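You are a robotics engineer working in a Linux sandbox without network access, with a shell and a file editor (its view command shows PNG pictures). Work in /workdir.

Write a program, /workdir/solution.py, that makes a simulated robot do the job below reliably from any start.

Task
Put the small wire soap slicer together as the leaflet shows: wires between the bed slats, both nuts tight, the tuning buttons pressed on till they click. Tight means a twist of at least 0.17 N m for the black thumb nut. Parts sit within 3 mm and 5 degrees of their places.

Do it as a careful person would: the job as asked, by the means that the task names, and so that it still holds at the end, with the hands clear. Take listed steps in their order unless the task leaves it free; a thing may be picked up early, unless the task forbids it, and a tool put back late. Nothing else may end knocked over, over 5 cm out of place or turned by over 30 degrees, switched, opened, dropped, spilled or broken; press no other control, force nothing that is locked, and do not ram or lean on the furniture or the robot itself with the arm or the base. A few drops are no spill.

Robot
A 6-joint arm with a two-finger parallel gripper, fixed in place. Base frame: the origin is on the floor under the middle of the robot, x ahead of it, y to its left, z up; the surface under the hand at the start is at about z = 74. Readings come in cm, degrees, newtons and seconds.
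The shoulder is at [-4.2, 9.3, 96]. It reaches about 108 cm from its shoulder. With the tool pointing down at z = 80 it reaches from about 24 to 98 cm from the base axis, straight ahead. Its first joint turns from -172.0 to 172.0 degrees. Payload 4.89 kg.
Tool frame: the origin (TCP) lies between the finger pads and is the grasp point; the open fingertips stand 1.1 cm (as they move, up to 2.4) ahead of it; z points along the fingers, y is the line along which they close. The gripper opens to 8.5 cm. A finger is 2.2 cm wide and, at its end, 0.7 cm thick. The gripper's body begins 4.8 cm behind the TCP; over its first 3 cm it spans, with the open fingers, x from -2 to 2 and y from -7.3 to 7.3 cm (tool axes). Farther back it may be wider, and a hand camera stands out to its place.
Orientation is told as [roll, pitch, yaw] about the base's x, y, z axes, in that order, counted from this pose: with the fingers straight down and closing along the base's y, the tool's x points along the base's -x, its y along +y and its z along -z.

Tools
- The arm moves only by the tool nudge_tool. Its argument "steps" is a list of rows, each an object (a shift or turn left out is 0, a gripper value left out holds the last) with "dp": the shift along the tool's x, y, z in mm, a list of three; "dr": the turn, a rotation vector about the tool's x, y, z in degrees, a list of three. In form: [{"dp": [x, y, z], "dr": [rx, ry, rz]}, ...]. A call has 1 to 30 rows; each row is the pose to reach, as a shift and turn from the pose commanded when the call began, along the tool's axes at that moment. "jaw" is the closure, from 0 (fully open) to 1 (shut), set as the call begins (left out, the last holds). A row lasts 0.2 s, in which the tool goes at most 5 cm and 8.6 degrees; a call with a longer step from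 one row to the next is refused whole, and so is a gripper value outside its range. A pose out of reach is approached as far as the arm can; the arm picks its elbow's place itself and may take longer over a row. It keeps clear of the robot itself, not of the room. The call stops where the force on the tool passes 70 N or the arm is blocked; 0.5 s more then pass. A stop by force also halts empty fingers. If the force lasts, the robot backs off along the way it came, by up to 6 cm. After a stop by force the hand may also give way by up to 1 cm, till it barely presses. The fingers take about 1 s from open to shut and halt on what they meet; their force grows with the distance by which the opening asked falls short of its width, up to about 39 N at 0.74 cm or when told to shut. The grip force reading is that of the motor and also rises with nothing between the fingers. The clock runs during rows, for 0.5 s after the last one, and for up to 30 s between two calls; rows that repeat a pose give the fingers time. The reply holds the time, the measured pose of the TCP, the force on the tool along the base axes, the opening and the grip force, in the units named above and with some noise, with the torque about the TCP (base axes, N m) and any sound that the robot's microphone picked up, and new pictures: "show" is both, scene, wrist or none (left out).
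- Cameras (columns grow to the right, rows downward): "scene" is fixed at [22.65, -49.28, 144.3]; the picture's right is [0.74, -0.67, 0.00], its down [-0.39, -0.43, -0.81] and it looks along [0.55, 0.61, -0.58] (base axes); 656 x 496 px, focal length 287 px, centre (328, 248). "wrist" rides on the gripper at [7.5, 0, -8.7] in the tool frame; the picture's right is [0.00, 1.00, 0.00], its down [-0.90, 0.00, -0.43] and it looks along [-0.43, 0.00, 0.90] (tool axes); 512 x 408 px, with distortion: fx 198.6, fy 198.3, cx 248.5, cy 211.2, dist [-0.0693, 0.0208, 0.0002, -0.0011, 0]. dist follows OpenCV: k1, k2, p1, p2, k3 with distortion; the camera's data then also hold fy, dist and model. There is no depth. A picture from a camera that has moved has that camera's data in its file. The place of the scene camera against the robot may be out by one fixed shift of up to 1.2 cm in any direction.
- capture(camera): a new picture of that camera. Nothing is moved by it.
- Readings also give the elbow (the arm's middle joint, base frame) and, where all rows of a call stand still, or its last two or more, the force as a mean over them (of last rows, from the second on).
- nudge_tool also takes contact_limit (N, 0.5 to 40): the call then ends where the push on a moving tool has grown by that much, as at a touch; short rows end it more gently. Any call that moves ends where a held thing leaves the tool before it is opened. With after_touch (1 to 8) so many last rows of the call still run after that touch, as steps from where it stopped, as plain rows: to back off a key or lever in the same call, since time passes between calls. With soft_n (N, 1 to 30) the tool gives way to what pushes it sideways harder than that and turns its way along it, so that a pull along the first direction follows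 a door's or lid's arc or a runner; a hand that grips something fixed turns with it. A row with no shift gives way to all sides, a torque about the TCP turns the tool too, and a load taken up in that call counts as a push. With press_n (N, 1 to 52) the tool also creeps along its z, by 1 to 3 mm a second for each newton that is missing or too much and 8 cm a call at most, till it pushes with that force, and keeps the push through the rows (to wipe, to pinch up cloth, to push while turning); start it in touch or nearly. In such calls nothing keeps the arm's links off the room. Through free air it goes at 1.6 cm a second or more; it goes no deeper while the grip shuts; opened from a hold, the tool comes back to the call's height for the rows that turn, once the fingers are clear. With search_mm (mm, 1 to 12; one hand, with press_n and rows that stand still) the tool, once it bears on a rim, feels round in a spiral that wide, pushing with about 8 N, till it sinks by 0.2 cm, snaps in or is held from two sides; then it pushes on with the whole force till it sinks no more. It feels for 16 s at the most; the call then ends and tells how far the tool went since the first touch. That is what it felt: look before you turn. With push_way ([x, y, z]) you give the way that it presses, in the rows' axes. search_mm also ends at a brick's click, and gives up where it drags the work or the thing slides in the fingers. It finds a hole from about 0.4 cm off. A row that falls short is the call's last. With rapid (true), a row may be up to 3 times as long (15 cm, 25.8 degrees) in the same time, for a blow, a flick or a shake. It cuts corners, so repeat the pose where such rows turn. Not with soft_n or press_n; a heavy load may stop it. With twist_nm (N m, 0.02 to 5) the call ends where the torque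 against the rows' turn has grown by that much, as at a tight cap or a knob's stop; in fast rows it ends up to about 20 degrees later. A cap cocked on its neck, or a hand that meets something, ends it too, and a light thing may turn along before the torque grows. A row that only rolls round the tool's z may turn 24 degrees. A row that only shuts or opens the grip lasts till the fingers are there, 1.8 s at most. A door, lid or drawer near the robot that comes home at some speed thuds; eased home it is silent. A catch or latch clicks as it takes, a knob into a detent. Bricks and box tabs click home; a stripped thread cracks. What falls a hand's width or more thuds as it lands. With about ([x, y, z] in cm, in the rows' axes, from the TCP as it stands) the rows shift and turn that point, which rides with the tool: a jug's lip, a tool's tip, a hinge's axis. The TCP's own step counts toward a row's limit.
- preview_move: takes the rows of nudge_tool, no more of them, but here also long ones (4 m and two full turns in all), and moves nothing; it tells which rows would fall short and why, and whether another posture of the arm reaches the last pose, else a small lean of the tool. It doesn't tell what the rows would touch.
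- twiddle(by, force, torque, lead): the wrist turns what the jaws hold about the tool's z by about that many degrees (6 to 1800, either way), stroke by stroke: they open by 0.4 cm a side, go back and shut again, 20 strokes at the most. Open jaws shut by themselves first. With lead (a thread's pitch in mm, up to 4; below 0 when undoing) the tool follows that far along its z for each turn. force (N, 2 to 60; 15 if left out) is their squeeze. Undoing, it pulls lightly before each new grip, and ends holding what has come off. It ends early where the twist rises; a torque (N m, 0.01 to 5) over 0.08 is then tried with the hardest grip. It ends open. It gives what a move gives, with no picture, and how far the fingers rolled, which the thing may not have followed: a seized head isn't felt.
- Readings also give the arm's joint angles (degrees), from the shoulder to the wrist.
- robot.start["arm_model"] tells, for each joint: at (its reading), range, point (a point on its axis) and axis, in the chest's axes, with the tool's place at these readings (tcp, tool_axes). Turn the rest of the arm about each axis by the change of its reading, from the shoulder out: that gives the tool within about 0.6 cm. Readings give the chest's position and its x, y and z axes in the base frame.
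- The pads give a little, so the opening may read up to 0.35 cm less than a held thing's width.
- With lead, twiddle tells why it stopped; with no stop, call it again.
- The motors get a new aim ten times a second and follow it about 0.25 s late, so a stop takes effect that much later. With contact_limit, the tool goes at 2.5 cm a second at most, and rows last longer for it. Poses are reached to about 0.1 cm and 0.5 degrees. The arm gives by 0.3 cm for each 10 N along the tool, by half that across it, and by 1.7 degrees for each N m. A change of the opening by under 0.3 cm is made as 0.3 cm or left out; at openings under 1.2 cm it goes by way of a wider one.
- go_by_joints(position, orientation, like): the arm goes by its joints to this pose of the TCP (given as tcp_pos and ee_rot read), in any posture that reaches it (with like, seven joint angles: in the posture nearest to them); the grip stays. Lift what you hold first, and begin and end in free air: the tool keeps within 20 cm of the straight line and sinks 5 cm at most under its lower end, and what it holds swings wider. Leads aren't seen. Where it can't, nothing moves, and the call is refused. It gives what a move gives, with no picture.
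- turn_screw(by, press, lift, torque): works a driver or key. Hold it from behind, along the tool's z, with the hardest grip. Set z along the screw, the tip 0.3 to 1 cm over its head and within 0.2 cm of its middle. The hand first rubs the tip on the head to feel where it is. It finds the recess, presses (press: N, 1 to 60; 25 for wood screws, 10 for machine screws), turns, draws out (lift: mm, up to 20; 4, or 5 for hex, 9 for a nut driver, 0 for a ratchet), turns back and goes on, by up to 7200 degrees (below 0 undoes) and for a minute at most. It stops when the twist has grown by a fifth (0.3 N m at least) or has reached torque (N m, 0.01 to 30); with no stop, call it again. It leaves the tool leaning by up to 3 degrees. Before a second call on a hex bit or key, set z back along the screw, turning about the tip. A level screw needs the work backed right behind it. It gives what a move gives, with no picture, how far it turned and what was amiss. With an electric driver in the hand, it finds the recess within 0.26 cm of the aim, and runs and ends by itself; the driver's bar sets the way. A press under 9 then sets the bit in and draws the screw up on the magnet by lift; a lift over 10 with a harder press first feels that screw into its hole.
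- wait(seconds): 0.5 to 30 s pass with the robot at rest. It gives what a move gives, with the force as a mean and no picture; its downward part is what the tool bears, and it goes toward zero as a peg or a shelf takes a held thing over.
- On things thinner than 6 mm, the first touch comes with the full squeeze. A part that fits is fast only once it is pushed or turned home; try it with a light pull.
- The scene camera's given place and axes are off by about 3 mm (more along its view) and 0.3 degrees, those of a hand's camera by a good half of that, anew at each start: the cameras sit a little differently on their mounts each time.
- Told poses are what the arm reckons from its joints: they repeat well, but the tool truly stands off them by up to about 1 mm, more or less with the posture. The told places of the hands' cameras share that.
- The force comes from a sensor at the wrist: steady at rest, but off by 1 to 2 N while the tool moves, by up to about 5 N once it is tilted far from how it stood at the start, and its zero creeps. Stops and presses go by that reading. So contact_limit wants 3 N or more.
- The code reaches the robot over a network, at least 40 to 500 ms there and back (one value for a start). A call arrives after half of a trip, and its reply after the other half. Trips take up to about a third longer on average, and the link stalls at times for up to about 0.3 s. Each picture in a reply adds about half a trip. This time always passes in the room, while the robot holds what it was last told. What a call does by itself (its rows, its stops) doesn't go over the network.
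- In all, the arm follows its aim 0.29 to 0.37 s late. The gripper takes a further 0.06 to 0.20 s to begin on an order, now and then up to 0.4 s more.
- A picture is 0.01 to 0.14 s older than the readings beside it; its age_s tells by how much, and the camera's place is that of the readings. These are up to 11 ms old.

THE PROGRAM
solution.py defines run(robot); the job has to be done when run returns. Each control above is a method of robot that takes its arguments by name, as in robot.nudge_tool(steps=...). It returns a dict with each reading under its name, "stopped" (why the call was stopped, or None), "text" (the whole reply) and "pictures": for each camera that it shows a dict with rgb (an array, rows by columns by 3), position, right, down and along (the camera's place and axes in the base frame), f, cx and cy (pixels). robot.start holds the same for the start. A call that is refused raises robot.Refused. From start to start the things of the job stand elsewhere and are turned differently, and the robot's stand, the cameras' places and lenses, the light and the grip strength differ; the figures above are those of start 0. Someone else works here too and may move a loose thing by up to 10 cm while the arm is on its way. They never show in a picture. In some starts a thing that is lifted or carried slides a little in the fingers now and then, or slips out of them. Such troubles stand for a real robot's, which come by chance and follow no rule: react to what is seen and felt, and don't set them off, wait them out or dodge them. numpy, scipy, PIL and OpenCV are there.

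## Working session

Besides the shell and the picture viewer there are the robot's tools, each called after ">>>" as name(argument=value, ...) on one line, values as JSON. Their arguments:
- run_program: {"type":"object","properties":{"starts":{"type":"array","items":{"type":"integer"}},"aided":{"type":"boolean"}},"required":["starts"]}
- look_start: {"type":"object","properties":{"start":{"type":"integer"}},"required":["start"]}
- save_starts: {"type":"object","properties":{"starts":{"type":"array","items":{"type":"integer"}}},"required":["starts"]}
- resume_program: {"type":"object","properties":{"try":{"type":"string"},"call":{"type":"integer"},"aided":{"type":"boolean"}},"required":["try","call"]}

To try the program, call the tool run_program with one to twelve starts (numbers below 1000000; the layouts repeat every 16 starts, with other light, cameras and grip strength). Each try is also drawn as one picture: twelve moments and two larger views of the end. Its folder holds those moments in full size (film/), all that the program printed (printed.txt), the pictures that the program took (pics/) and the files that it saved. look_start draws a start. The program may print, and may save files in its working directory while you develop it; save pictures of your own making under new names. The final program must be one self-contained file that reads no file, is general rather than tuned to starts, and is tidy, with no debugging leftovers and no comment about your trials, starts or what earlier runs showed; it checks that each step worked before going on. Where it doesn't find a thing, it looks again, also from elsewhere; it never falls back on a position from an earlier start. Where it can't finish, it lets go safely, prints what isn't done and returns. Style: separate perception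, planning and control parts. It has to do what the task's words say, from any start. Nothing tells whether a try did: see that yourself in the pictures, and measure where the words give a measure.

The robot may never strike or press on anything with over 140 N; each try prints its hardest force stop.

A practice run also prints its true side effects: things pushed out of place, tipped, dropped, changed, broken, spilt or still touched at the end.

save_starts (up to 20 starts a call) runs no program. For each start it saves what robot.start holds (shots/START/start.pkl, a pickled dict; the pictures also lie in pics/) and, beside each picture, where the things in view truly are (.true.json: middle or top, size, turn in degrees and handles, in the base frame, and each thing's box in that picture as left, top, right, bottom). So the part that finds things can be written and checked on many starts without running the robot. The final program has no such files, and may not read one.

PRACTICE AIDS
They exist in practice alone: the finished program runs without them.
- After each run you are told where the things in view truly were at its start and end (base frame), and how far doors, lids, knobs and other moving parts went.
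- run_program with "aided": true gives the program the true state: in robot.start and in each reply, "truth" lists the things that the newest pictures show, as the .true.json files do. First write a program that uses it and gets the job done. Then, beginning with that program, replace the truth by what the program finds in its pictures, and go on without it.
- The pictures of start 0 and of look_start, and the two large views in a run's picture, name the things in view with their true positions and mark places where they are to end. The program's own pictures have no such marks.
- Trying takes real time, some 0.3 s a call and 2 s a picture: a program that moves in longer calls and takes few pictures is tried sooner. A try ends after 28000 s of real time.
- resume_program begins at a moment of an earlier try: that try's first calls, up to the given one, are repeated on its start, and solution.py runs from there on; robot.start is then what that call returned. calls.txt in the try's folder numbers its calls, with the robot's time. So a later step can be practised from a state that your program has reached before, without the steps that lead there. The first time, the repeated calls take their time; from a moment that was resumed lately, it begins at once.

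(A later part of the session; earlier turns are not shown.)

```bash
cd /workdir && cat src/30_scene.py
```

```text
# ======================================================================================
# Perception: what is where on the table
# ======================================================================================

NOMINAL_LEVEL = 74.0
LOOSE = (1.0, 1.0, 0.5, 8.0, 3.0, 10.0)         # play of a part that does not lie flat
FALLEN = (1.0, 1.0, 1.0, 12.0, 12.0, 12.0)      # and of one that may lie anyhow
HALF_LENGTHS = {"slat": 5.55, "strap": 3.5}
FIXTURES = ("frame", "board", "leaflet")


@dataclass(eq=False)
class Thing:
    kind: str
    pose: np.ndarray
    seat: np.ndarray = None       # its pose on the frame, once it has been put there
    askew: bool = False           # it does not simply stand on the table or on a board

    @property
    def position(self):
        return self.pose[:3, 3]

    @property
    def centre(self):
        return apply(self.pose, middle(self.kind))

    @property
    def solids(self):
        return [solid.moved(self.pose) for solid in SHAPES[self.kind]]

    @property
    def points(self):
        return apply(self.pose, body(self.kind)[1])

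    def distance(self, points, limit):
        """Least distance of the points from this thing, up to the limit."""
        solids, own = body(self.kind)
        local = apply(inverse(self.pose), points)
        near = ((local > own.min(axis=0) - limit) & (local < own.max(axis=0) + limit)).all(axis=1)
        return min(limit, solids.distance(local[near]).min()) if near.any() else limit


def ways_to_lie(kind, pose):
    """Guesses at the pose of a fallen part that looks roughly like one standing at this pose."""
    centre, yaw = apply(pose, middle(kind)), bearing(pose[:3, 0])
    ground = np.append(centre[:2], pose[2, 3])
    if kind in ROUND:
        return [lying(kind, stance, ground, yaw) for stance in STANCES[kind]
                for yaw in range(0, 360, 45 if abs(stance[2, 2]) < 0.99 else 360)]
    tilts = [0 * X, 14 * X, -14 * X] + ([10 * Y, -10 * Y] if kind == "arm" else [])
    guesses = [lying(kind, stance, 0 * X, end) for stance in STANCES[kind]
               for end in ((0,) if kind == "strap" else (0, 180))]
    return [upright(*ground, yaw) @ turn(tilt) @ guess for guess in guesses for tilt in tilts]


class Scene:
    """The table and the things on it, as last seen."""

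    def __init__(self):
        self.level, self.things = NOMINAL_LEVEL, []
        self.table_axes, self.table_limits = np.eye(3)[:2], np.array([[-1e3, -1e3], [1e3, 1e3]])

    # ---- what is known ----

    def all(self, kind):
        return [thing for thing in self.things if thing.kind == kind]

    def loose(self, kind):
        return [thing for thing in self.all(kind) if thing.seat is None]

    @property
    def mounted(self):
        return [thing for thing in self.things if thing.seat is not None]

    @property
    def frame(self):
        return self.all("frame")[0]

    def missing(self):
        return [kind for kind, count in COUNTS.items() if len(self.all(kind)) < count]

    def move_frame(self, pose):
        self.frame.pose = pose
        for thing in self.mounted:
            thing.pose = pose @ thing.seat

    def solids(self, without=()):
        """What can hide a part from the camera."""
        return [solid for thing in self.things if thing not in without and thing.kind != "board"
                for solid in thing.solids]

    def clearance(self, points, without=(), limit=2.0):
        """Least distance of the points from the things, up to the limit."""
        return min([thing.distance(points, limit) for thing in self.things if thing not in without], default=limit)

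    def inset(self, points):
        """How far the points stay inside the table's two ends, and inside its two long sides."""
        local = np.atleast_2d(points) @ self.table_axes.T
        return np.minimum(local - self.table_limits[0], self.table_limits[1] - local).min(axis=0)

    def headroom(self, points):
        """Least distance of the points from the table's top and from whatever stands beyond its ends."""
        return min(points[:, 2].min() - self.level, self.inset(points)[0] - 0.5)

    def board_depth(self, points):
        """For each point, how far inside a board's outline it is; negative beside the boards."""
        half = SHAPES["board"][0].half[:2]
        return np.max([(half - np.abs(apply(inverse(board.pose), points)[:, :2])).min(axis=1)
                       for board in self.all("board")] + [np.full(len(points), -99.0)], axis=0)

    def rest(self, kind, pose):
        """How a part at this spot stands on the table, on a board or across its edge, and the play of that."""
        flat = upright(*pose[:2, 3], self.level, bearing(pose[:3, 0]))
        if kind in FIXTURES:
            return flat, LEVEL
        ys = np.linspace(-1, 1, 29) * HALF_LENGTHS.get(kind, 0.5)
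        depths = self.board_depth(apply(flat, ys[:, None] * Y))
        if depths[len(ys) // 2] > 0:
            return shift(z=BOARD_THICKNESS) @ flat, LEVEL if depths[len(ys) // 2] > 1.0 else LOOSE
        if depths.max() < 0:
            return flat, LEVEL if depths.max() < -0.8 else LOOSE
        edge = min(ys[depths >= 0], key=abs)
        low = -np.sign(edge) * ys[-1]
        tilt = math.degrees(math.asin(np.clip(BOARD_THICKNESS / (edge - low), -0.3, 0.3)))
        return flat @ shift(y=low) @ turn(X, tilt) @ shift(y=-low), LOOSE

    def overlaps(self, thing):
        """Whether a thing would take up room that a known one holds."""
        boards = self.all("board")
        if thing.kind == "board":
            return any(gap(thing.pose, board.pose)[0] < 20 for board in boards)
        return self.clearance(thing.points, boards + [thing], 0.1) < -0.3

    def bears(self, thing):
        """Whether a thing could lie so: on something, and sunk into nothing."""
        points = thing.points
        return -0.35 < min(points[:, 2].min() - self.level, self.clearance(points, [thing], 1.0)) < 0.45

    # ---- finding things ----

    def trace_table(self, views):
        """The table's outline: the rectangle round what has the colour of the frame's surroundings."""
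        xs, ys = (start + np.arange(-80, 80, 0.5) for start in self.frame.position[:2])
        hue = level_map(views, [np.log((view.smooth[..., 0] + 10) / (view.smooth[..., 2] + 10)) for view in views],
                        xs, ys, self.level)
        wood = np.nanpercentile(hue[np.hypot(*np.meshgrid(xs - xs.mean(), ys - ys.mean())) < 15], 70)
        labels, _ = ndimage.label(ndimage.binary_opening(np.abs(hue - wood) < 0.2, iterations=2))
        sizes = np.bincount(labels.ravel())
        cells = np.argwhere((labels > 0) & (sizes[labels] > 0.1 * sizes[1:].max()))
        hull = cv2.convexHull(np.column_stack([xs[cells[:, 0]], ys[cells[:, 1]]]).astype(np.float32))
        corners = cv2.approxPolyDP(hull, 1.0, True)[:, 0]
        longest = max(corners - np.roll(corners, 1, axis=0), key=np.linalg.norm)
        self.table_axes = turn(Z, bearing(longest))[:3, :2].T
        local = hull[:, 0] @ self.table_axes[:, :2].T
        self.table_limits = np.array([local.min(axis=0), local.max(axis=0)])

    def identify(self, views, kinds, centre, radius):
        """Add those missing things of these kinds that the pictures show standing around the centre."""
        others, found = self.solids(), []
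        for kind in set(kinds) & set(self.missing()):
            level = self.level + (0 if kind in FIXTURES else BOARD_THICKNESS)
            tries = 2 * (COUNTS[kind] - len(self.all(kind))) + (1 if kind in FIXTURES else 4)
            for pose, score in spot(views, kind, level, centre, radius):
                guess, play = self.rest(kind, pose)
                if tries and self.inset(pose[:3, 3]).min() > 0 and not self.overlaps(Thing(kind, guess)):
                    if any(len(visible_edges(view, Thing(kind, guess).solids, others).points) > 8 for view in views):
                        tries -= 1
                        fit = fit_part(views, SHAPES[kind], guess, play, others, search=5)
                        if fit.merit > 0.5:
                            found.append((fit.merit + 0.5 * score, Thing(kind, fit.pose)))
        for _, thing in sorted(found, key=lambda item: -item[0]):
            if thing.kind in self.missing() and not self.overlaps(thing):
                self.things.append(thing)

    def best_fit(self, views, kind, guesses, without=()):
        """The thing, and its merit, that explains the pictures best, starting from each of these poses."""
        others, shape = self.solids(without), SHAPES[kind]
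        fits = [fit_part(views, shape, guess, FALLEN, others, 10, (2.5, 1.5), 0.45) for guess in guesses]
        fits = [fit_part(views, shape, fit.pose, FALLEN, others, 5)
                for fit in sorted(fits, key=lambda fit: -fit.merit)[:4]]
        options = [(fit.merit, Thing(kind, fit.pose, askew=True)) for fit in fits]
        for fit in fits:
            guess, play = self.rest(kind, fit.pose)
            if lean(fit.pose) < 25 and abs(guess[2, 3] - fit.pose[2, 3]) < 0.5:
                standing = fit_part(views, shape, guess, play, others, 5)
                options.append((standing.merit + 0.04, Thing(kind, standing.pose)))
        known, self.things = self.things, [thing for thing in self.things if thing not in without]
        options = [option for option in options if self.bears(option[1])]
        self.things = known
        return max(options, key=lambda option: option[0], default=(0.0, None))

    def candidates(self, views, kind, centre, radius):
        """Things, best first, that may be a lost part lying anyhow around the centre."""
        hiding, rough, found = Solids(self.solids()), [], []
        akin = [thing for thing in self.things if PATTERNS[thing.kind].cue is PATTERNS[kind].cue]
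        for height in np.arange(0, 4.1, BOARD_THICKNESS):
            for pose, _ in spot(views, kind, self.level + height, centre, radius)[:25]:
                thing = Thing(kind, pose)
                if self.inset(thing.centre).min() > 0 and not any(
                        other.kind == kind and np.linalg.norm(other.centre - thing.centre) < 1.5 for other in akin):
                    rough.append((likeness(views, kind, pose, hiding), thing))
        tried = []
        for _, thing in sorted(rough, key=lambda item: -item[0]):
            if len(tried) < 4 and all(np.linalg.norm(thing.centre - other.centre) > 2.0 for other in tried):
                tried.append(thing)
                found.append(self.best_fit(views, kind, ways_to_lie(kind, thing.pose)))
                if found[-1][0] > 0.75:
                    break
        return [thing for merit, thing in sorted(found, key=lambda item: -item[0]) if merit > 0.45]

    def resolve(self, thing, views):
        """Settle from close pictures how a found part lies. Returns False if it is no such part."""
        kind = thing.kind
        standing = shift(*thing.centre) @ turn(Z, bearing(thing.pose[:3, 1]) - 90) @ shift(*-middle(kind))
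        merit, best = self.best_fit(views, kind, [thing.pose] + ways_to_lie(kind, standing), [thing])
        if merit < 0.52:
            return False
        thing.pose, thing.askew = best.pose, best.askew
        other_way = flipped(kind, thing.pose)
        if kind == "button":
            hiding = Solids(self.solids([thing]))
            if socket_shows(views, other_way, hiding) > socket_shows(views, thing.pose, hiding):
                thing.pose, thing.askew = other_way, True
        elif kind == "strap" and lean(thing.pose) > 90:
            thing.pose = other_way
        return True

    # ---- measuring things ----

    def stance(self, thing):
        """The best guess at a loose thing's pose, and its play."""
        guess, play = self.rest(thing.kind, thing.pose)
        return (thing.pose, LOOSE) if thing.askew or play is LOOSE else (guess, play)

    def refresh(self, thing, views):
        """Refine a loose thing's pose in close pictures. Returns False if it is not where it was."""
        fit = fit_part(views, SHAPES[thing.kind], *self.stance(thing), self.solids([thing]))
        if fit.support > 0.42:
            thing.pose = fit.pose
        return fit.support > 0.42

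    def fit_assembly(self, views, guess, play, search=8):
        """Fit the frame and all that is mounted on it as one body."""
        shape = SHAPES["frame"] + [solid.moved(thing.seat) for thing in self.mounted for solid in SHAPES[thing.kind]]
        return fit_part(views, shape, guess, play, self.solids([self.frame, *self.mounted]), search)

    def measure_frame(self, views):
        """Refine the frame's pose, and with it all that is mounted. Returns False if it is not where it was."""
        fit = self.fit_assembly(views, self.rest("frame", self.frame.pose)[0], (0.3, 0.3, 0.04, 0.05, 0.05, 1.5))
        seen = fit.support > 0.55 and fit.count > 60
        if seen:
            self.move_frame(fit.pose)
        return seen

    def find_moved_frame(self, views):
        """Find the frame, with what is mounted on it, near where it was."""
        guesses = [pose for pose, _ in spot(views, "frame", self.level, self.frame.position, 14)[:5]]
        best = max((self.fit_assembly(views, guess, LEVEL, 10) for guess in guesses + [self.frame.pose]),
                   key=lambda fit: fit.support)
        if best.support > 0.55:
            self.move_frame(best.pose)
        return best.support > 0.55

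    def is_seated(self, thing, views):
        """Whether the pictures show a mounted part at its seat."""
        fit = fit_part(views, SHAPES[thing.kind], thing.pose, (0.3, 0.3, 0.3, 2, 2, 2), self.solids([thing]))
        distance, angle = gap(thing.pose, fit.pose)
        return fit.support > 0.5 and distance < 0.35 and angle < 3.0
```

```bash
cd /workdir && cat src/40_kinematics.py src/50_planner.py src/60_hand.py
```

```text
# ======================================================================================
# Planning: what the arm can reach, and paths between poses
# ======================================================================================

POINTING_DOWN = turn(Y, 180)


def hand_pose(position, yaw, pitch=0.0):
    """The hand pointing down with its camera facing the heading yaw, then tipped forward."""
    return upright(*position, yaw) @ turn(Y, -pitch) @ POINTING_DOWN


class Kinematics:
    """Closed-form postures of the six-joint arm, elbow up and wrist above the tool."""
    ROLL_LIMIT = 165.0

    def __init__(self, start):
        model = start["arm_model"]
        points, axes = np.array(model["point"], float), np.array(model["axis"], float)
        chest, across = np.array(start["chest position"], float), axes[1]

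        def span(first, second):
            return np.linalg.norm(np.cross(second - first, across))

        self.base = chest + points[0] * (1, 1, 0) + points[1] * Z
        self.upper, self.fore = span(points[1], points[3]), span(points[3], points[4])
        wrist = points[5] + axes[5] * ((points[6] - points[5]) @ axes[5])
        self.offset = (wrist - points[0]) @ across
        self.link = span(points[4], wrist)
        self.hand = np.linalg.norm(np.array(model["tcp"]) - wrist)

    def posture(self, tool):
        """The first joint's angle, the last joint's angle, and the reach (cm) to spare."""
        wrist = tool[:3, 3] - self.hand * tool[:3, 2] - self.base
        radius = max(math.hypot(wrist[0], wrist[1]), self.offset + 1.0)
        pan = bearing(wrist) - math.degrees(math.asin(self.offset / radius))
        across = turn(Z, pan)[:3, 1]
        outward = unit(np.cross(tool[:3, 2], across))
        stretch = np.linalg.norm(np.cross(wrist - self.link * outward, across))
        roll = math.degrees(math.atan2(outward @ tool[:3, 1], -outward @ tool[:3, 0]))
        return pan, roll, min(self.upper + self.fore - 0.25 - stretch, stretch - 22.0)

    def spare(self, tool):
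        """Reach to spare (cm); negative where the pose is out of reach or the last joint at its end."""
        _, roll, reach = self.posture(tool)
        return reach if abs(roll) <= self.ROLL_LIMIT else -abs(roll) / 10

    def between(self, first, second, share):
        """A pose on the way from first to second, along which the last joint never wraps round."""
        tilts, yaws = [], []
        for pose in (first, second):
            axis = np.cross(-Z, pose[:3, 2])
            tilts.append(unit(axis) * math.degrees(math.atan2(np.linalg.norm(axis), -pose[2, 2])))
            yaw = bearing((turn(-tilts[-1]) @ pose)[:3, 0] * -1)
            pan, roll, _ = self.posture(pose)
            yaws.append(pan - roll + wrap(yaw - pan + roll))
        position, tilt, yaw = ((1 - share) * a + share * b for a, b in ((first[:3, 3], second[:3, 3]), tilts, yaws))
        return shift(*position) @ turn(tilt) @ turn(Z, yaw) @ POINTING_DOWN

    def path(self, first, second, speed=4.4, spin=7.5):
        """Poses for one row each (speed in cm, spin in degrees a row), easing in and out."""
        samples = [self.between(first, second, share) for share in np.linspace(0, 1, 9)]
        angle = sum(gap(a, b)[1] for a, b in zip(samples, samples[1:]))
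        rows = max(gap(first, second)[0] / speed, angle / spin)
        weights = np.ones(max(1, math.ceil(rows + (1 if rows > 0.3 else 0))))
        weights[[0, -1]] = 0.5
        return [self.between(first, second, share) for share in np.cumsum(weights) / weights.sum()]


@dataclass
class Handling:
    """How one kind of part is gripped and brought to its seat."""
    grips: list                # poses of the hand in the part's frame
    spins: range               # turns about its z that leave the part as it was
    width: float
    opening: float             # of the fingers on the way in and out
    hover: float               # height over the seat from which the part goes straight down
    tolerance: float           # how much too high it may bear and still count as entered
    pivot: float = 2.3         # the point on the tool's z about which a grip may lean


ANY_WAY = range(0, 360, 15)
HANDLING = {
    "slat": Handling([hand_pose((0, -5.2, 3.95), yaw) for yaw in (0, 180)], range(1), 0.68, 2.4, 2.0, 0.3),
    "arm": Handling([hand_pose((0, 0, 12.4), yaw) for yaw in (0, 180)], range(1), 1.58, 4.0, 3.4, 0.4, pivot=0.75),
    "strap": Handling([hand_pose((0, 2.3, 2.6), yaw) for yaw in (90, 270)], range(0, 360, 180), 1.58, 2.6, 2.4, 0.3),
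    "nut": Handling([hand_pose((0, 0, 2.7), 0)], ANY_WAY, 2.44, 3.3, 2.0, 0.66),
    "button": Handling([hand_pose((0, 0, 2.75), 0)], ANY_WAY, 1.78, 2.7, 2.1, 0.45)}
FRAME_GRIPS = [hand_pose((0, y, 3.0), yaw) for y in BAR_YS[::-1] for yaw in (0, 180)]
FRAME_OPENING = 3.8
REACH_MARGIN, EASY_REACH = 0.3, 1.0


class Unreachable(Exception):
    """No free way or grip exists for what was asked."""


def raised(pose, height):
    return shift(z=height) @ pose


def backed(pose, distance):
    """The hand drawn back along its fingers."""
    return pose @ shift(z=-distance)


def squared(in_hand, grip, pivot):
    """A part's pose in the hand once the pads have centred it and turned it square to themselves."""
    slip = shift(z=-pivot) @ in_hand @ grip @ shift(z=pivot)
    kept = shift(slip[0, 3], 0, slip[2, 3]) @ turn(Y, rotation_vector(slip)[1])
    return shift(z=pivot) @ kept @ shift(z=-pivot) @ inverse(grip)


class Planner:
    """Chooses grips, viewpoints and free ways in the scene."""

    def __init__(self, kinematics, scene):
        self.kinematics, self.scene = kinematics, scene

    def outward(self, pose):
        return unit((pose[:3, 3] - self.kinematics.base) * (1, 1, 0))

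    def reach(self, pose):
        return self.kinematics.posture(pose)[2]

    def drawn_in(self, pose):
        """The pose, moved toward the robot till it is within reach."""
        for _ in range(60):
            if self.reach(pose) > REACH_MARGIN:
                break
            pose = shift(*-0.5 * self.outward(pose)) @ pose
        return pose

    def leaned(self, pose, pivot):
        """The pose, leaned toward the robot about a point on its z till it is within reach, and the angle."""
        centre, axis = apply(pose, pivot * Z), np.cross(self.outward(pose), Z)
        for angle in range(25):
            leaning = shift(*centre) @ turn(axis, angle) @ shift(*-centre) @ pose
            if self.reach(leaning) > REACH_MARGIN:
                break
        return leaning, angle

    def room(self, pose, opening, without=(), limit=0.45):
        """Clearance of the hand at this pose, apart from what is right under the fingertips."""
        return self.scene.clearance(apply(raised(pose, 0.35), hand_points(opening)), without, limit)

    def awkwardness(self, pose, opening, without):
        room = self.room(pose, opening, without)
        if self.kinematics.spare(pose) < 0 or room < -0.15:
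            return math.inf
        return abs(self.kinematics.posture(pose)[1]) / 60 + 40 * (0.45 - room)

    def transfer(self, thing, seat, any_spin=True):
        """The best way to take a part to its seat: the pick pose, the grip and the seat turned to suit."""
        handling = HANDLING[thing.kind]
        options = []
        for grip in handling.grips:
            picks, places = [], []
            for spin in handling.spins:
                pick, angle = self.leaned(thing.pose @ turn(Z, spin) @ grip, handling.pivot)
                picks.append((angle + self.awkwardness(pick, handling.opening, [thing]), spin, pick))
            for spin in handling.spins if any_spin else (0,):
                place = self.scene.frame.pose @ seat @ turn(Z, spin) @ grip
                places.append((self.awkwardness(place, handling.opening, [thing]), spin))
            pick, place = min(picks, key=lambda option: option[0]), min(places)
            options.append((pick[0] + place[0], pick[2], pick[1], grip, seat @ turn(Z, place[1])))
        cost, *choice = min(options, key=lambda option: option[0])
        if cost == math.inf:
            raise Unreachable(f"no free grip on a {thing.kind}")
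        return choice

    def stroke(self, seat, without):
        """The headings (on the frame) between which the hand can turn a nut clockwise."""
        handling, step, longest = HANDLING["nut"], 6, 102
        poses = {yaw: self.scene.frame.pose @ seat @ turn(Z, yaw) @ handling.grips[0] for yaw in range(0, 360, step)}
        rolls = {yaw: self.kinematics.posture(pose)[1] for yaw, pose in poses.items()}
        rooms = {yaw: self.room(pose, handling.opening, without, 0.6) if abs(rolls[yaw]) < 155 else -1.0
                 for yaw, pose in poses.items()}
        options = []
        for first, span in itertools.product(poses, range(36, longest + 1, step)):
            yaws = [yaw % 360 for yaw in range(first, first - span - 1, -step)]
            room = min(rooms[yaw] for yaw in yaws)
            if room > 0.45:
                options.append((span + 60 * room - max(abs(rolls[yaw]) for yaw in yaws) / 6, first, first - span))
        if not options:
            raise Unreachable("no room to turn a nut")
        return max(options)[1:]

    def slack(self, way, points, without):
        """By how much these points of the tool keep more than the needed distance from things on a way."""
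        def clearance(pose):
            return self.scene.clearance(apply(pose, points), without, 1.5)

        ends = [(way[0], clearance(way[0]) - 0.15), (way[-1], max(clearance(way[-1]) - 0.15, 0.3))]
        least = math.inf
        for first, second in zip(way, way[1:]):
            for pose in self.kinematics.path(first, second, 1.5, 8.0):
                needed = min(1.4, *(room + 0.2 * math.hypot(*(pose - end)[:2, 3]) for end, room in ends))
                least = min(least, clearance(pose) - needed)
                if least < -0.8:
                    return least
        return least

    def route(self, start, goal, points, without=()):
        """The lowest way up, across and down on which these points of the tool keep clear of everything."""
        lowest, tried = max(start[2, 3], goal[2, 3]), []
        for height in np.arange(lowest, max(lowest, self.scene.level + 36) + 1, 2.0):
            corners = [raised(pose, height - pose[2, 3]) for pose in (start, goal)]
            choices = [[pose] if self.reach(pose) > REACH_MARGIN else [self.drawn_in(pose), self.leaned(pose, 0)[0]]
                       for pose in corners]
            for vias in itertools.product(*choices):
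                if min(self.kinematics.spare(pose) for pose in vias) >= 0:
                    tried.append((self.slack([start, *vias, goal], points, without), [*vias, goal]))
                    if tried[-1][0] >= 0:
                        return tried[-1][1]
        slack, way = max(tried, key=lambda option: option[0], default=(-math.inf, None))
        if slack < -0.6:
            raise Unreachable("no free way")
        return way

    def lookout(self, point, height, swing=0.0):
        """A pose from which the wrist camera sees a point, with the hand swung about the vertical."""
        pose = hand_pose((*point[:2], self.scene.level + height), 0)
        return self.drawn_in(pose @ turn(Z, self.kinematics.posture(pose)[1] * -1 - swing))

    def least_reach(self, frame_pose):
        """The reach to spare at the worst of the seats, with the frame at this pose."""
        return min(self.reach(raised(frame_pose @ seat @ HANDLING[kind].grips[0], HANDLING[kind].hover))
                   for kind, seats in SEATS.items() for seat in seats if kind != "strap")

    def nearer_frame_pose(self):
        """The least move of the frame that brings all its seats within easy reach."""
        frame = self.scene.frame
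        inward = -self.outward(frame.pose)
        moves = itertools.product(np.arange(0, 12.1, 0.75), np.arange(-4, 4.1, 1.0), range(-25, 26, 5))
        for depth, side, angle in sorted(moves, key=lambda m: max(math.hypot(*m[:2]) / 4.5, 1) + math.hypot(*m[:2]) / 9
                                         + abs(m[2]) / 60):
            pose = shift(*depth * inward + side * np.cross(Z, inward)) @ frame.pose @ turn(Z, angle)
            if self.least_reach(pose) > EASY_REACH + 0.4:
                steps = [Thing("frame", blend(frame.pose, pose, share)).points for share in (1.0, 0.75, 0.5, 0.25)]
                if (all(self.scene.clearance(points, [frame], 1.0) > (0.3 if k else 0.9) for k, points in enumerate(steps))
                        and all(self.scene.on_table(point, 1.0) for point in steps[0][::20])):
                    return pose
        raise Unreachable("no room to draw the frame nearer")


# ======================================================================================
# Control: the hand
# ======================================================================================

SINKING_SPEED = 2.4      # cm a row; slow enough to stop gently on something unforeseen


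class Hand:
    """Moves the tool to poses in the base frame and keeps the latest readings."""

    def __init__(self, robot):
        self.robot, self.reading = robot, robot.start
        self.kinematics = Kinematics(robot.start)
        self.aim, self.aim_known = self.pose, True
        self.mount = np.eye(4)
        self.sounds = []

    @property
    def pose(self):
        pose = shift(*self.reading["tcp_pos"])
        pose[:3, :3] = Rotation.from_euler("xyz", self.reading["ee_rot"], degrees=True).as_matrix()
        return pose @ POINTING_DOWN

    @property
    def opening(self):
        return float(np.clip(self.reading["width"], 0.0, FULL_OPENING))

    @property
    def force(self):
        return np.array(self.reading.get("mean force", self.reading["ft_force"]), float)

    def take(self, reading):
        self.reading = reading
        self.sounds += [line for line in reading["text"].splitlines() if line.startswith("heard")]

    def follow(self, poses, opening=None, **options):
        """Go through the poses, one row each. Returns why the robot stopped early, or None."""
        if opening is not None:
            options["jaw"] = float(np.clip(1 - opening / FULL_OPENING, 0.0, 1.0))
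        if not self.aim_known:
            self.jump(self.aim)
        while poses:
            back = inverse(self.aim)
            count = next((k for k, pose in enumerate(poses[:30]) if gap(self.aim, pose)[1] > 150), 30)
            steps = [back @ pose for pose in poses[:count]]
            self.take(self.robot.nudge_tool(
                steps=[{"dp": (10 * step[:3, 3]).tolist(), "dr": rotation_vector(step).tolist()} for step in steps],
                **options))
            self.aim, poses = poses[len(steps) - 1], poses[count:]
            distance, angle = gap(self.aim, self.pose)
            stopped = self.reading["stopped"] or ("fell short" if distance > 3.5 or angle > 6.0 else None)
            if stopped or "press_n" in options:
                self.aim, self.aim_known = self.pose, False
                return stopped
        return None

    def move(self, *goals, speed=4.4, **options):
        """Go straight from goal to goal."""
        poses = [self.aim]
        for goal in goals:
            sinking = poses[-1][2, 3] - goal[2, 3] > 0.5
            poses += self.kinematics.path(poses[-1], goal, min(speed, SINKING_SPEED) if sinking else speed)
        return self.follow(poses[1:], **options)

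    def jump(self, goal):
        """Go by the joints to a pose nearby, after which the commanded pose is known exactly."""
        angles = Rotation.from_matrix((goal @ POINTING_DOWN)[:3, :3]).as_euler("xyz", degrees=True)
        self.take(self.robot.go_by_joints(position=goal[:3, 3].tolist(), orientation=angles.tolist(),
                                          like=list(self.reading["joint angles"])))
        self.aim, self.aim_known = self.pose if self.reading["stopped"] else goal, True

    def rest(self, rows=2, **options):
        return self.follow([self.aim] * rows, **options)

    def look(self):
        self.rest(1, show="wrist")
        return View(self.reading["pictures"]["wrist"], self.pose, self.opening, self.mount)
```

```bash
cd /workdir && cat src/70_job.py; cat dev/dbg.py dev/build.py dev/sum.py
```

```text
# ======================================================================================
# Control: the job
# ======================================================================================

SURVEY_BEARINGS = (8, 27, 46, 65, 84)
SURVEY_RADIUS, SURVEY_HEIGHT = 68.0, 30.0
LOOK_HEIGHT = 4.5                                # over a grip, for the last look at a part
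IN_HAND = (0.3, 0.04, 0.12, 0.3, 2.0, 0.3)       # play of a held part, along and about the tool's axes
THREAD_LEAD = 0.1
NUT_TRAVEL = 0.58                                # from where a nut first bears on its stud to where it is tight
TIGHT, TIGHT_AIM = 0.21, 0.26                    # N m, with a margin over what the task asks
HARDEST_PRESS = 56.0
ATTEMPTS = 6


class Mishap(Exception):
    """A step did not work out and may be tried again."""


def stroke_angles(span):
    return np.linspace(0, span, math.ceil(span / 12) + 1)[1:]


class Assembly:
    """Puts the slicer together, step by step."""

    def __init__(self, robot):
        self.hand = Hand(robot)
        self.scene = Scene()
        self.planner = Planner(self.hand.kinematics, self.scene)
        self.held = self.in_hand = self.taken_from = None
        self.last_seen, self.frame_lost, self.free_force = {}, False, np.zeros(3)

    # ---- moving about ----

    def travel(self, goal, opening=None):
        """Go to a pose by a free way, with whatever the hand holds."""
        widths = {round(width, 1) for width in (self.hand.opening, opening) if width is not None}
        points = [hand_points(width) for width in widths]
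        if self.held:
            points.append(apply(self.in_hand, body(self.held.kind)[1]))
        way = self.planner.route(self.hand.aim, goal, np.vstack(points), [self.held])
        stopped = self.hand.move(*way, opening=opening)
        self.check_hold()
        if stopped:
            self.withdraw(3.0)
            raise Unreachable(f"stopped on the way: {stopped}")

    def withdraw(self, height):
        self.hand.move(self.planner.drawn_in(raised(self.hand.aim, height)), speed=2.0)

    def check_hold(self):
        if self.held:
            self.held.pose = self.hand.pose @ self.in_hand
            if self.hand.opening < HANDLING[self.held.kind].width - 0.35:
                thing, self.held = self.held, None
                self.lose(thing, "slipped from the fingers")

    def lose(self, thing, why):
        self.scene.things.remove(thing)
        self.last_seen[thing.kind] = thing.position
        raise Mishap(f"a {thing.kind} {why}")

    # ---- finding things ----

    def sweep(self):
        """Pictures along an arc over the table."""
        hand, views = self.hand, []
        base, pan = hand.kinematics.base, hand.kinematics.posture(hand.pose)[0]
        height = self.scene.level + SURVEY_HEIGHT
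        self.withdraw(max(0.0, height - hand.aim[2, 3]))
        for angle in sorted(SURVEY_BEARINGS, reverse=bool(pan > np.mean(SURVEY_BEARINGS))):
            point = base * (1, 1, 0) + apply(turn(Z, angle), (SURVEY_RADIUS, 0, height))
            hand.move(hand_pose(point, angle), opening=FULL_OPENING)
            views.append(hand.look())
        return views

    def look_around(self, point, height, swings):
        views = []
        for swing in swings:
            self.travel(self.planner.lookout(point, height, swing), FULL_OPENING)
            views.append(self.hand.look())
        return views

    def survey(self):
        """Find the frame, calibrate the wrist camera on it, and find everything else."""
        scene = self.scene
        for _ in range(3):
            scene.things, views = [], self.sweep()
            centre = views[len(views) // 2].tool[:3, 3]
            scene.identify(views, ["frame"], centre, 60)
            if not scene.all("frame"):
                continue
            scene.trace_table(views)
            scene.identify(views, ["leaflet", "arm"], centre, 60)
            close = self.look_around(scene.frame.position, 15, (-110, 0, 110))
            others = scene.solids([scene.frame])
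            fit = fit_part(close + views, SHAPES["frame"], scene.frame.pose, (2, 2, 1, 0.05, 0.05, 5), others,
                           reaches=(6, 4, 2.5, 1.5, 1.5), calibrate=True)
            if all(fit_part([view], SHAPES["frame"], fit.pose, (0.05,) * 6, others, search=0).support > 0.55
                   for view in (views[len(views) // 2], *close)):
                break
        else:
            raise Unreachable("the frame was not found")
        self.hand.mount, scene.level = close[0].mount, fit.pose[2, 3]
        scene.things = [Thing("frame", fit.pose)]
        for kinds in (["leaflet", "board"], ["arm", "slat"], ["strap", "nut", "button"]):
            scene.identify(views, kinds, centre, 60)

    def search(self, kind):
        """Look for a missing part: where it was last seen, then all over the table."""
        scene, views = self.scene, []
        places = [self.last_seen[kind]] if kind in self.last_seen else []
        for place in places + [board.position for board in scene.all("board")] + [scene.frame.position]:
            views += self.look_around(place, 20, (-50, 50))
            scene.identify(views[-2:], [kind], place, 25)
            if kind not in scene.missing():
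                return
        scene.identify(views + self.sweep(), [kind], scene.frame.position, 60)

    def find_frame_again(self):
        if not self.scene.find_moved_frame(self.look_around(self.scene.frame.position, 22, (-60, 0, 60))):
            raise Unreachable("the frame was lost from sight")

    # ---- picking up ----

    def close_on(self, pose, width, opening):
        """Go down the last stretch to a grip and shut the fingers; on failure, back out."""
        hand, start = self.hand, self.hand.aim
        hand.move(backed(pose, 2.0), speed=2.0)
        if hand.follow([backed(pose, distance) for distance in np.linspace(1.6, 0, 5)], contact_limit=6):
            if gap(hand.pose, pose)[0] > 0.45:
                hand.move(start, speed=2.0)
                raise Mishap("the fingers met something on the way down")
            hand.jump(backed(hand.pose, 0.1))
        hand.rest(3, opening=0.0)
        if abs(hand.opening - width) > 0.3:
            hand.rest(3, opening=opening)
            hand.move(start, speed=2.0)
            raise Mishap("the fingers did not close on the part")

    def pick(self, thing, seat):
        """Take a part in the grip that suits its seat. Returns the seat, turned as the part will sit."""
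        hand, scene, handling = self.hand, self.scene, HANDLING[thing.kind]
        for _ in range(3):
            pick, spin, grip, turned_seat = self.planner.transfer(thing, seat, thing.kind != "nut")
            hover = self.planner.drawn_in(backed(pick, LOOK_HEIGHT))
            views, planned = [], thing.position
            if scene.rest(thing.kind, thing.pose)[1] is LOOSE:
                side = -np.sign(hover[:3, 1] @ self.planner.outward(hover)) or 1
                self.travel(self.planner.drawn_in(raised(hover @ shift(y=6 * side), 3)), handling.opening)
                views.append(hand.look())
            self.travel(hover, handling.opening)
            views.append(hand.look())
            if not scene.refresh(thing, views):
                self.lose(thing, "is not where it was")
            if np.linalg.norm(thing.position - planned) < 0.8:
                break
        self.taken_from = thing.pose @ turn(Z, spin)
        self.close_on(self.planner.leaned(self.taken_from @ grip, handling.pivot)[0], handling.width, handling.opening)
        self.held, self.in_hand = thing, squared(inverse(hand.pose) @ self.taken_from, grip, handling.pivot)
        hand.move(self.planner.drawn_in(backed(hand.aim, 2.5)), speed=1.5)
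        self.check_hold()
        return turned_seat

    def draw_frame_nearer(self):
        """Slide the frame toward the robot by a cross bar."""
        hand, scene, planner = self.hand, self.scene, self.planner
        target = planner.nearer_frame_pose()
        grip = min(FRAME_GRIPS, key=lambda grip: grip[1, 3] ** 2 + sum(
            planner.awkwardness(pose @ grip, FRAME_OPENING, []) for pose in (scene.frame.pose, target)))
        self.travel(planner.drawn_in(raised(scene.frame.pose @ grip, LOOK_HEIGHT)), FRAME_OPENING)
        if not scene.measure_frame([hand.look()]):
            self.find_frame_again()
            return
        self.close_on(scene.frame.pose @ grip, 2.2, FRAME_OPENING)
        hand.move(raised(hand.aim, 0.25), raised(target @ grip, 0.25), target @ grip, speed=0.7)
        hand.rest(3, opening=FRAME_OPENING)
        scene.move_frame(hand.pose @ inverse(grip))
        self.withdraw(8.0)
        if not scene.measure_frame([hand.look()]):
            self.find_frame_again()

    # ---- putting down ----

    def measure_held(self, view):
        thing, axes = self.held, np.abs(self.in_hand[:3, :3])
        play = np.concatenate([IN_HAND[:3] @ axes, IN_HAND[3:] @ axes])
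        fit = fit_part([view], SHAPES[thing.kind], view.tool @ self.in_hand, play, self.scene.solids([thing]))
        if fit.support > 0.45:
            thing.pose, self.in_hand = fit.pose, inverse(view.tool) @ fit.pose
        return fit.support > 0.45

    def lower_onto(self, seat):
        """Bring the held part down over its seat till it bears."""
        hand, scene, kind = self.hand, self.scene, self.held.kind
        hover = HANDLING[kind].hover

        def goal():
            return scene.frame.pose @ seat @ inverse(self.in_hand)

        for _ in range(3):
            self.travel(raised(goal(), hover))
            view, before = hand.look(), goal()
            self.free_force = hand.force
            self.check_hold()
            if not self.measure_held(view):
                raise Mishap(f"a {kind} has turned in the fingers")
            if not scene.measure_frame([view]):
                self.frame_lost = True
                raise Mishap("the frame is not where it was")
            if gap(before, goal())[0] < 0.5 and gap(before, goal())[1] < 2.5:
                break
        hand.jump(raised(goal(), hover - 0.3))
        miss = (scene.frame.pose @ seat - hand.pose @ self.in_hand)[:3, 3]
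        end = shift(*miss) @ hand.aim
        hand.follow([raised(end, height) for height in np.arange(hover - 0.7, -0.3, -0.2)],
                    contact_limit=8 if kind == "arm" else 5)

    def height_over(self, seat):
        self.check_hold()
        return (inverse(self.scene.frame.pose @ seat) @ self.held.pose)[2, 3]

    def place(self, seat, took=lambda: True):
        """Set the held part into its seat; if looking again does not help, feel for the way in."""
        hand, kind = self.hand, self.held.kind
        for attempt in range(5):
            self.lower_onto(seat)
            if attempt > 1 and self.height_over(seat) > HANDLING[kind].tolerance:
                hand.rest(2, press_n=8, search_mm=3)
            if self.height_over(seat) < HANDLING[kind].tolerance and took():
                return
            hand.jump(raised(hand.pose, 0.8))
        raise Mishap(f"a {kind} does not go into its seat")

    def release(self):
        thing, self.held = self.held, None
        self.hand.rest(3, opening=HANDLING[thing.kind].opening)
        self.withdraw(3.5)

    def put_back(self):
        """Set the held part down where it was taken from."""
        end = self.planner.leaned(self.taken_from @ inverse(self.in_hand), HANDLING[self.held.kind].pivot)[0]
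        self.travel(self.planner.drawn_in(backed(end, 3.0)))
        self.hand.follow([backed(end, distance) for distance in np.arange(2.5, -0.3, -0.25)], contact_limit=5)
        self.held.pose = self.taken_from
        self.release()

    # ---- fastening ----

    def start_thread(self, span):
        """Give the held nut its first turn. Returns whether it then withstands a light pull."""
        hand, axis = self.hand, self.hand.pose @ self.in_hand
        hand.follow([raised(axis @ turn(Z, -angle) @ inverse(self.in_hand), -0.05) for angle in stroke_angles(span)])
        pressed = hand.aim
        hand.follow([raised(pressed, 0.3)] * 3)
        pull = self.free_force[2] - hand.force[2]
        hand.follow([pressed])
        self.check_hold()
        return pull > 1.8

    def screw_down(self, nut, seat, span):
        """Run a started nut down its stud, stroke by stroke, and tighten it."""
        hand, handling = self.hand, HANDLING["nut"]
        stud, turned, twist = self.scene.frame.pose @ seat, span, 0.0

        def pose(angle):
            height = max(0.0, NUT_TRAVEL - THREAD_LEAD * (turned + angle) / 360)
            return raised(stud @ turn(Z, -angle) @ handling.grips[0], height)

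        while turned < 1.6 * 360 * NUT_TRAVEL / THREAD_LEAD:
            hand.follow([hand.aim] * 2 + hand.kinematics.path(hand.aim, pose(0), spin=7.5), opening=handling.opening)
            if twist > 0.08:
                twist = self.tighten(pose, span)
                if twist > TIGHT:
                    return
            else:
                rows = [pose(0)] * 2 + [pose(angle) for angle in stroke_angles(span)]
                twist = 0.1 if hand.follow(rows, opening=0.0, twist_nm=0.1) else 0.0
            if abs(hand.opening - handling.width) > 0.3:
                self.release()
                self.lose(nut, "came off its stud")
            turned += span
        self.release()
        raise Unreachable("a nut does not draw tight")

    def tighten(self, pose, span):
        """Turn a nut on in small steps. Returns the greatest twist that two readings in a row showed."""
        hand, twists = self.hand, [0.0]
        hand.rest(3, opening=0.0)
        for angle in np.arange(2.5, span, 2.5):
            hand.follow([pose(angle)])
            twists.append(hand.reading["wrist_torque"][2])
            if min(twists[-2:]) > TIGHT_AIM or (angle > 25 and max(twists) < 0.06):
                break
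        return max(map(min, zip(twists, twists[1:])))

    def press_button(self, thing):
        """Press a button home with the closed fingertips. Returns whether it clicked."""
        hand = self.hand
        top = shift(z=KNOB_HEIGHT + fingertip(0) - HANDLING["button"].grips[0][2, 3]) @ thing.pose @ \
            HANDLING["button"].grips[0]
        hand.rest(3, opening=0.0)
        hand.jump(raised(top, 1.3))
        hand.follow([raised(top, height) for height in np.arange(1.1, -0.5, -0.2)], contact_limit=4)
        for _ in range(14):
            if any("snap" in sound or "click" in sound for sound in hand.sounds) or hand.force[2] > HARDEST_PRESS:
                break
            hand.follow([raised(hand.aim, -0.25)])
        hand.follow([raised(top, 0.5)])
        self.withdraw(3.0)
        return any("snap" in sound or "click" in sound for sound in hand.sounds)

    # ---- the steps ----

    def mount(self, thing, seat):
        """Take one part, put it in its seat, fasten it and check it."""
        scene, kind = self.scene, thing.kind
        if kind == "nut":
            first, last = self.planner.stroke(seat, [thing])
            seat = self.pick(thing, seat @ turn(Z, first))
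            self.place(seat, lambda: self.start_thread(first - last))
            self.screw_down(thing, seat, first - last)
        else:
            seat = self.pick(thing, seat)
            self.hand.sounds.clear()
            self.place(seat)
        self.release()
        thing.pose = scene.frame.pose @ seat
        clicked = kind != "button" or self.press_button(thing)
        view = self.hand.look()
        scene.measure_frame([view])
        thing.seat, thing.pose = seat, scene.frame.pose @ seat
        if not scene.is_seated(thing, [view]):
            print("NOT SEATED", kind)
        if not clicked:
            print("NO CLICK")

    def install(self, kind, seat):
        scene = self.scene
        for _ in range(ATTEMPTS):
            try:
                if self.held:
                    self.put_back()
                if self.frame_lost:
                    self.find_frame_again()
                    self.frame_lost = False
                if kind in scene.missing():
                    self.search(kind)
                if not scene.loose(kind):
                    raise Unreachable(f"a {kind} was not found")
                if self.planner.least_reach(scene.frame.pose) < EASY_REACH and not scene.loose("slat")[5:] \
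                        and all(thing.seat is None for thing in scene.things):
                    self.draw_frame_nearer()
                target = (scene.frame.pose @ seat)[:3, 3]
                self.mount(min(scene.loose(kind), key=lambda thing: np.linalg.norm(thing.position - target)), seat)
                return
            except Mishap as mishap:
                print(mishap)
        raise Unreachable(f"a {kind} could not be put in place")

    def assemble(self):
        self.survey()
        for kind, seats in SEATS.items():
            for seat in seats:
                self.install(kind, seat)
        self.travel(self.planner.lookout(self.scene.frame.position, 26))


def run(robot):
    Assembly(robot).assemble()
import pickle as _pk
np.set_printoptions(precision=3,suppress=True,linewidth=160)
def show(p): return '[%.2f %.2f %.2f|%.1f %.1f]'%(*p[:3,3],bearing(p[:3,0]),lean(p))
_look=Hand.look; _n=[0]
def _look2(self,*a,**k):
    v=_look(self,*a,**k); _n[0]+=1
    pic=dict(self.reading['pictures']['wrist']); pic['rgb']=np.asarray(pic['rgb'],np.uint8)
    _pk.dump(dict(pic=pic,tool=v.tool,opening=v.opening,mount=v.mount,truth=self.reading.get('truth'),t=self.reading['t']),open('v%03d.pkl'%_n[0],'wb')); v.n=_n[0]
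    return v
Hand.look=_look2
def truths(r):
    T={}
    for t in r['truth']:
        k={'slicer frame':'frame','four wire arm':'arm','bed slat':'slat','bearing strap':'strap','black thumb nut':'nut','tuning button':'button'}.get(t['name'])
        if k: T.setdefault(k,[]).append(upright(*t['centre'][:2],t['foot_top_z'][0],t['yaw']))
    return T
def resumed(robot,n):
    st=_pk.load(open('/workdir/shots/%d/start.pkl'%(n%16),'rb'))
    print('keys',list(robot.start))
    robot.start.setdefault('arm_model',st['arm_model']); return st
_std=('t:','tcp_pos','ee_rot','ft_force','wrist_torque','width','grasp_force','joint angles','elbow','chest','joints allow','mean force')
def _extra(h): return [l[:140] for l in h.reading['text'].split('\n') if l.strip() and not l.startswith(_std)]
_log=open('log.txt','w')
def log(*a): print(*a,file=_log,flush=True)
_calls=[0]
class _Proxy:
    def __init__(s,r): s._r=r; s.start=r.start; s.Refused=r.Refused
    def __getattr__(s,k):
        f=getattr(s._r,k)
        def g(**kw):
            r=f(**kw); _calls[0]+=1
            ex=[l[:160] for l in r['text'].split('\n') if l.strip() and not l.startswith(_std) and 'pics/' not in l]
            log('    #%d %.0fs %s%s %s z%.2f F%s Tz%.2f w%.2f g%.0f %s'%(_calls[0],r['t'],k[:5],len(kw.get('steps',[])) or '',{a:(round(b,2) if isinstance(b,float) else b) for a,b in kw.items() if a not in('steps','position','orientation','like')} or '',r['tcp_pos'][2]-74,np.round(r.get('mean force',r['ft_force']),1),r['wrist_torque'][2],r['width'],r['grasp_force'],ex or ''))
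            return r
        return g
_fit=fit_part
def fit_part(views,shape,guess,*a,**k):
    f=_fit(views,shape,guess,*a,**k)
    if k.get('search',8)!=5: log('  fit',[n for n in SHAPES if SHAPES[n] is shape] or ['frame'],[getattr(v,'n',0) for v in views],twist_between(guess,f.pose).round(2),'s%.2f n%d'%(f.support,f.count),show(f.pose))
    return f
def _wrap(cls,name):
    f=getattr(cls,name)
    def g(self,*a,**k):
        d=[x.kind+show(x.pose) if isinstance(x,Thing) else show(x) if isinstance(x,np.ndarray) and x.shape==(4,4) else x for x in a if isinstance(x,(Thing,np.ndarray,str))]
        log('>',name,*d)
        try: r=f(self,*a,**k)
        except Exception as e:
            log('!',name,repr(e)); raise
        if name=='lower_onto' and self.held: log('<',name,round(self.height_over(a[0]),2),twist_between(self.scene.frame.pose@a[0],self.held.pose).round(2))
        elif name=='survey':
            log('mount',twist_between(np.eye(4),self.hand.mount).round(2),'missing',self.scene.missing())
            for t in self.scene.things: log('   ',t.kind,show(t.pose))
        elif r is not None and not isinstance(r,(np.ndarray,list)): log('<',name,r)
        return r
    setattr(cls,name,g)
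if 'Assembly' in globals():
    for _m in ('survey','search','pick','lower_onto','release','mount','put_back','find_frame_again','start_thread','screw_down','tighten','press_button','install','draw_frame_nearer','recover'):
        if hasattr(Assembly,_m): _wrap(Assembly,_m)
    _run=run
    def run(robot): _run(_Proxy(robot))
import glob,sys
src=''.join(open(f).read() for f in sorted(glob.glob('/workdir/src/*.py')))
for extra in sys.argv[1:]: src+='\n\n'+open(extra).read()
open('/workdir/solution.py','w').write(src.rstrip()+'\n')
compile(src,'solution.py','exec')
import sys,re,glob
for d in sorted(sum((glob.glob('/workdir/runs/%s*'%a) for a in sys.argv[1:]),[])):
    L=open(d+'/log.txt').read().split('\n'); out=[d.split('/')[-1]]; kind=''; lo=[]
    for i,l in enumerate(L):
        if l.startswith('mount'): out.append(l)
        elif l.startswith('> install'):
            k=l.split()[2]
            if k!=kind: out.append('\n '+k); kind=k
            out.append('|')
        elif l.startswith('< lower_onto'):
            v=re.findall(r'-?\d+\.?\d*',l); out.append('%s(%d,%d)'%(v[0],round(float(v[1])*100),round(float(v[2])*100)))
        elif l.startswith('< start_thread') and 'False' in l: out.append('NOTHREAD')
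        elif 'search_mm' in l: out.append('FEEL')
        elif l.startswith('< tighten'): out.append('T'+l.split()[2])
        elif l.startswith('< press_button'): out.append('click' if 'True' in l else 'NOCLICK')
        elif l.startswith(('> search','> put_back','> find_frame','> draw','> recover')): out.append(l.split()[1].upper())
        elif l.startswith('!') and not L[i-1].startswith('!'): out.append(l[:90])
        elif 'heard' in l and 'snap' not in l: out.append(l[l.index('heard'):][:30])
        elif l.startswith('  fit'):
            s=float(re.search(r' s(\d\.\d+)',l)[1])
            if s<0.6: out.append('low:%s%s=%.2f'%(l.split("'")[1],re.search(r"\] \[([\d, ]+)\]",l)[1],s))
    print(' '.join(out))
```

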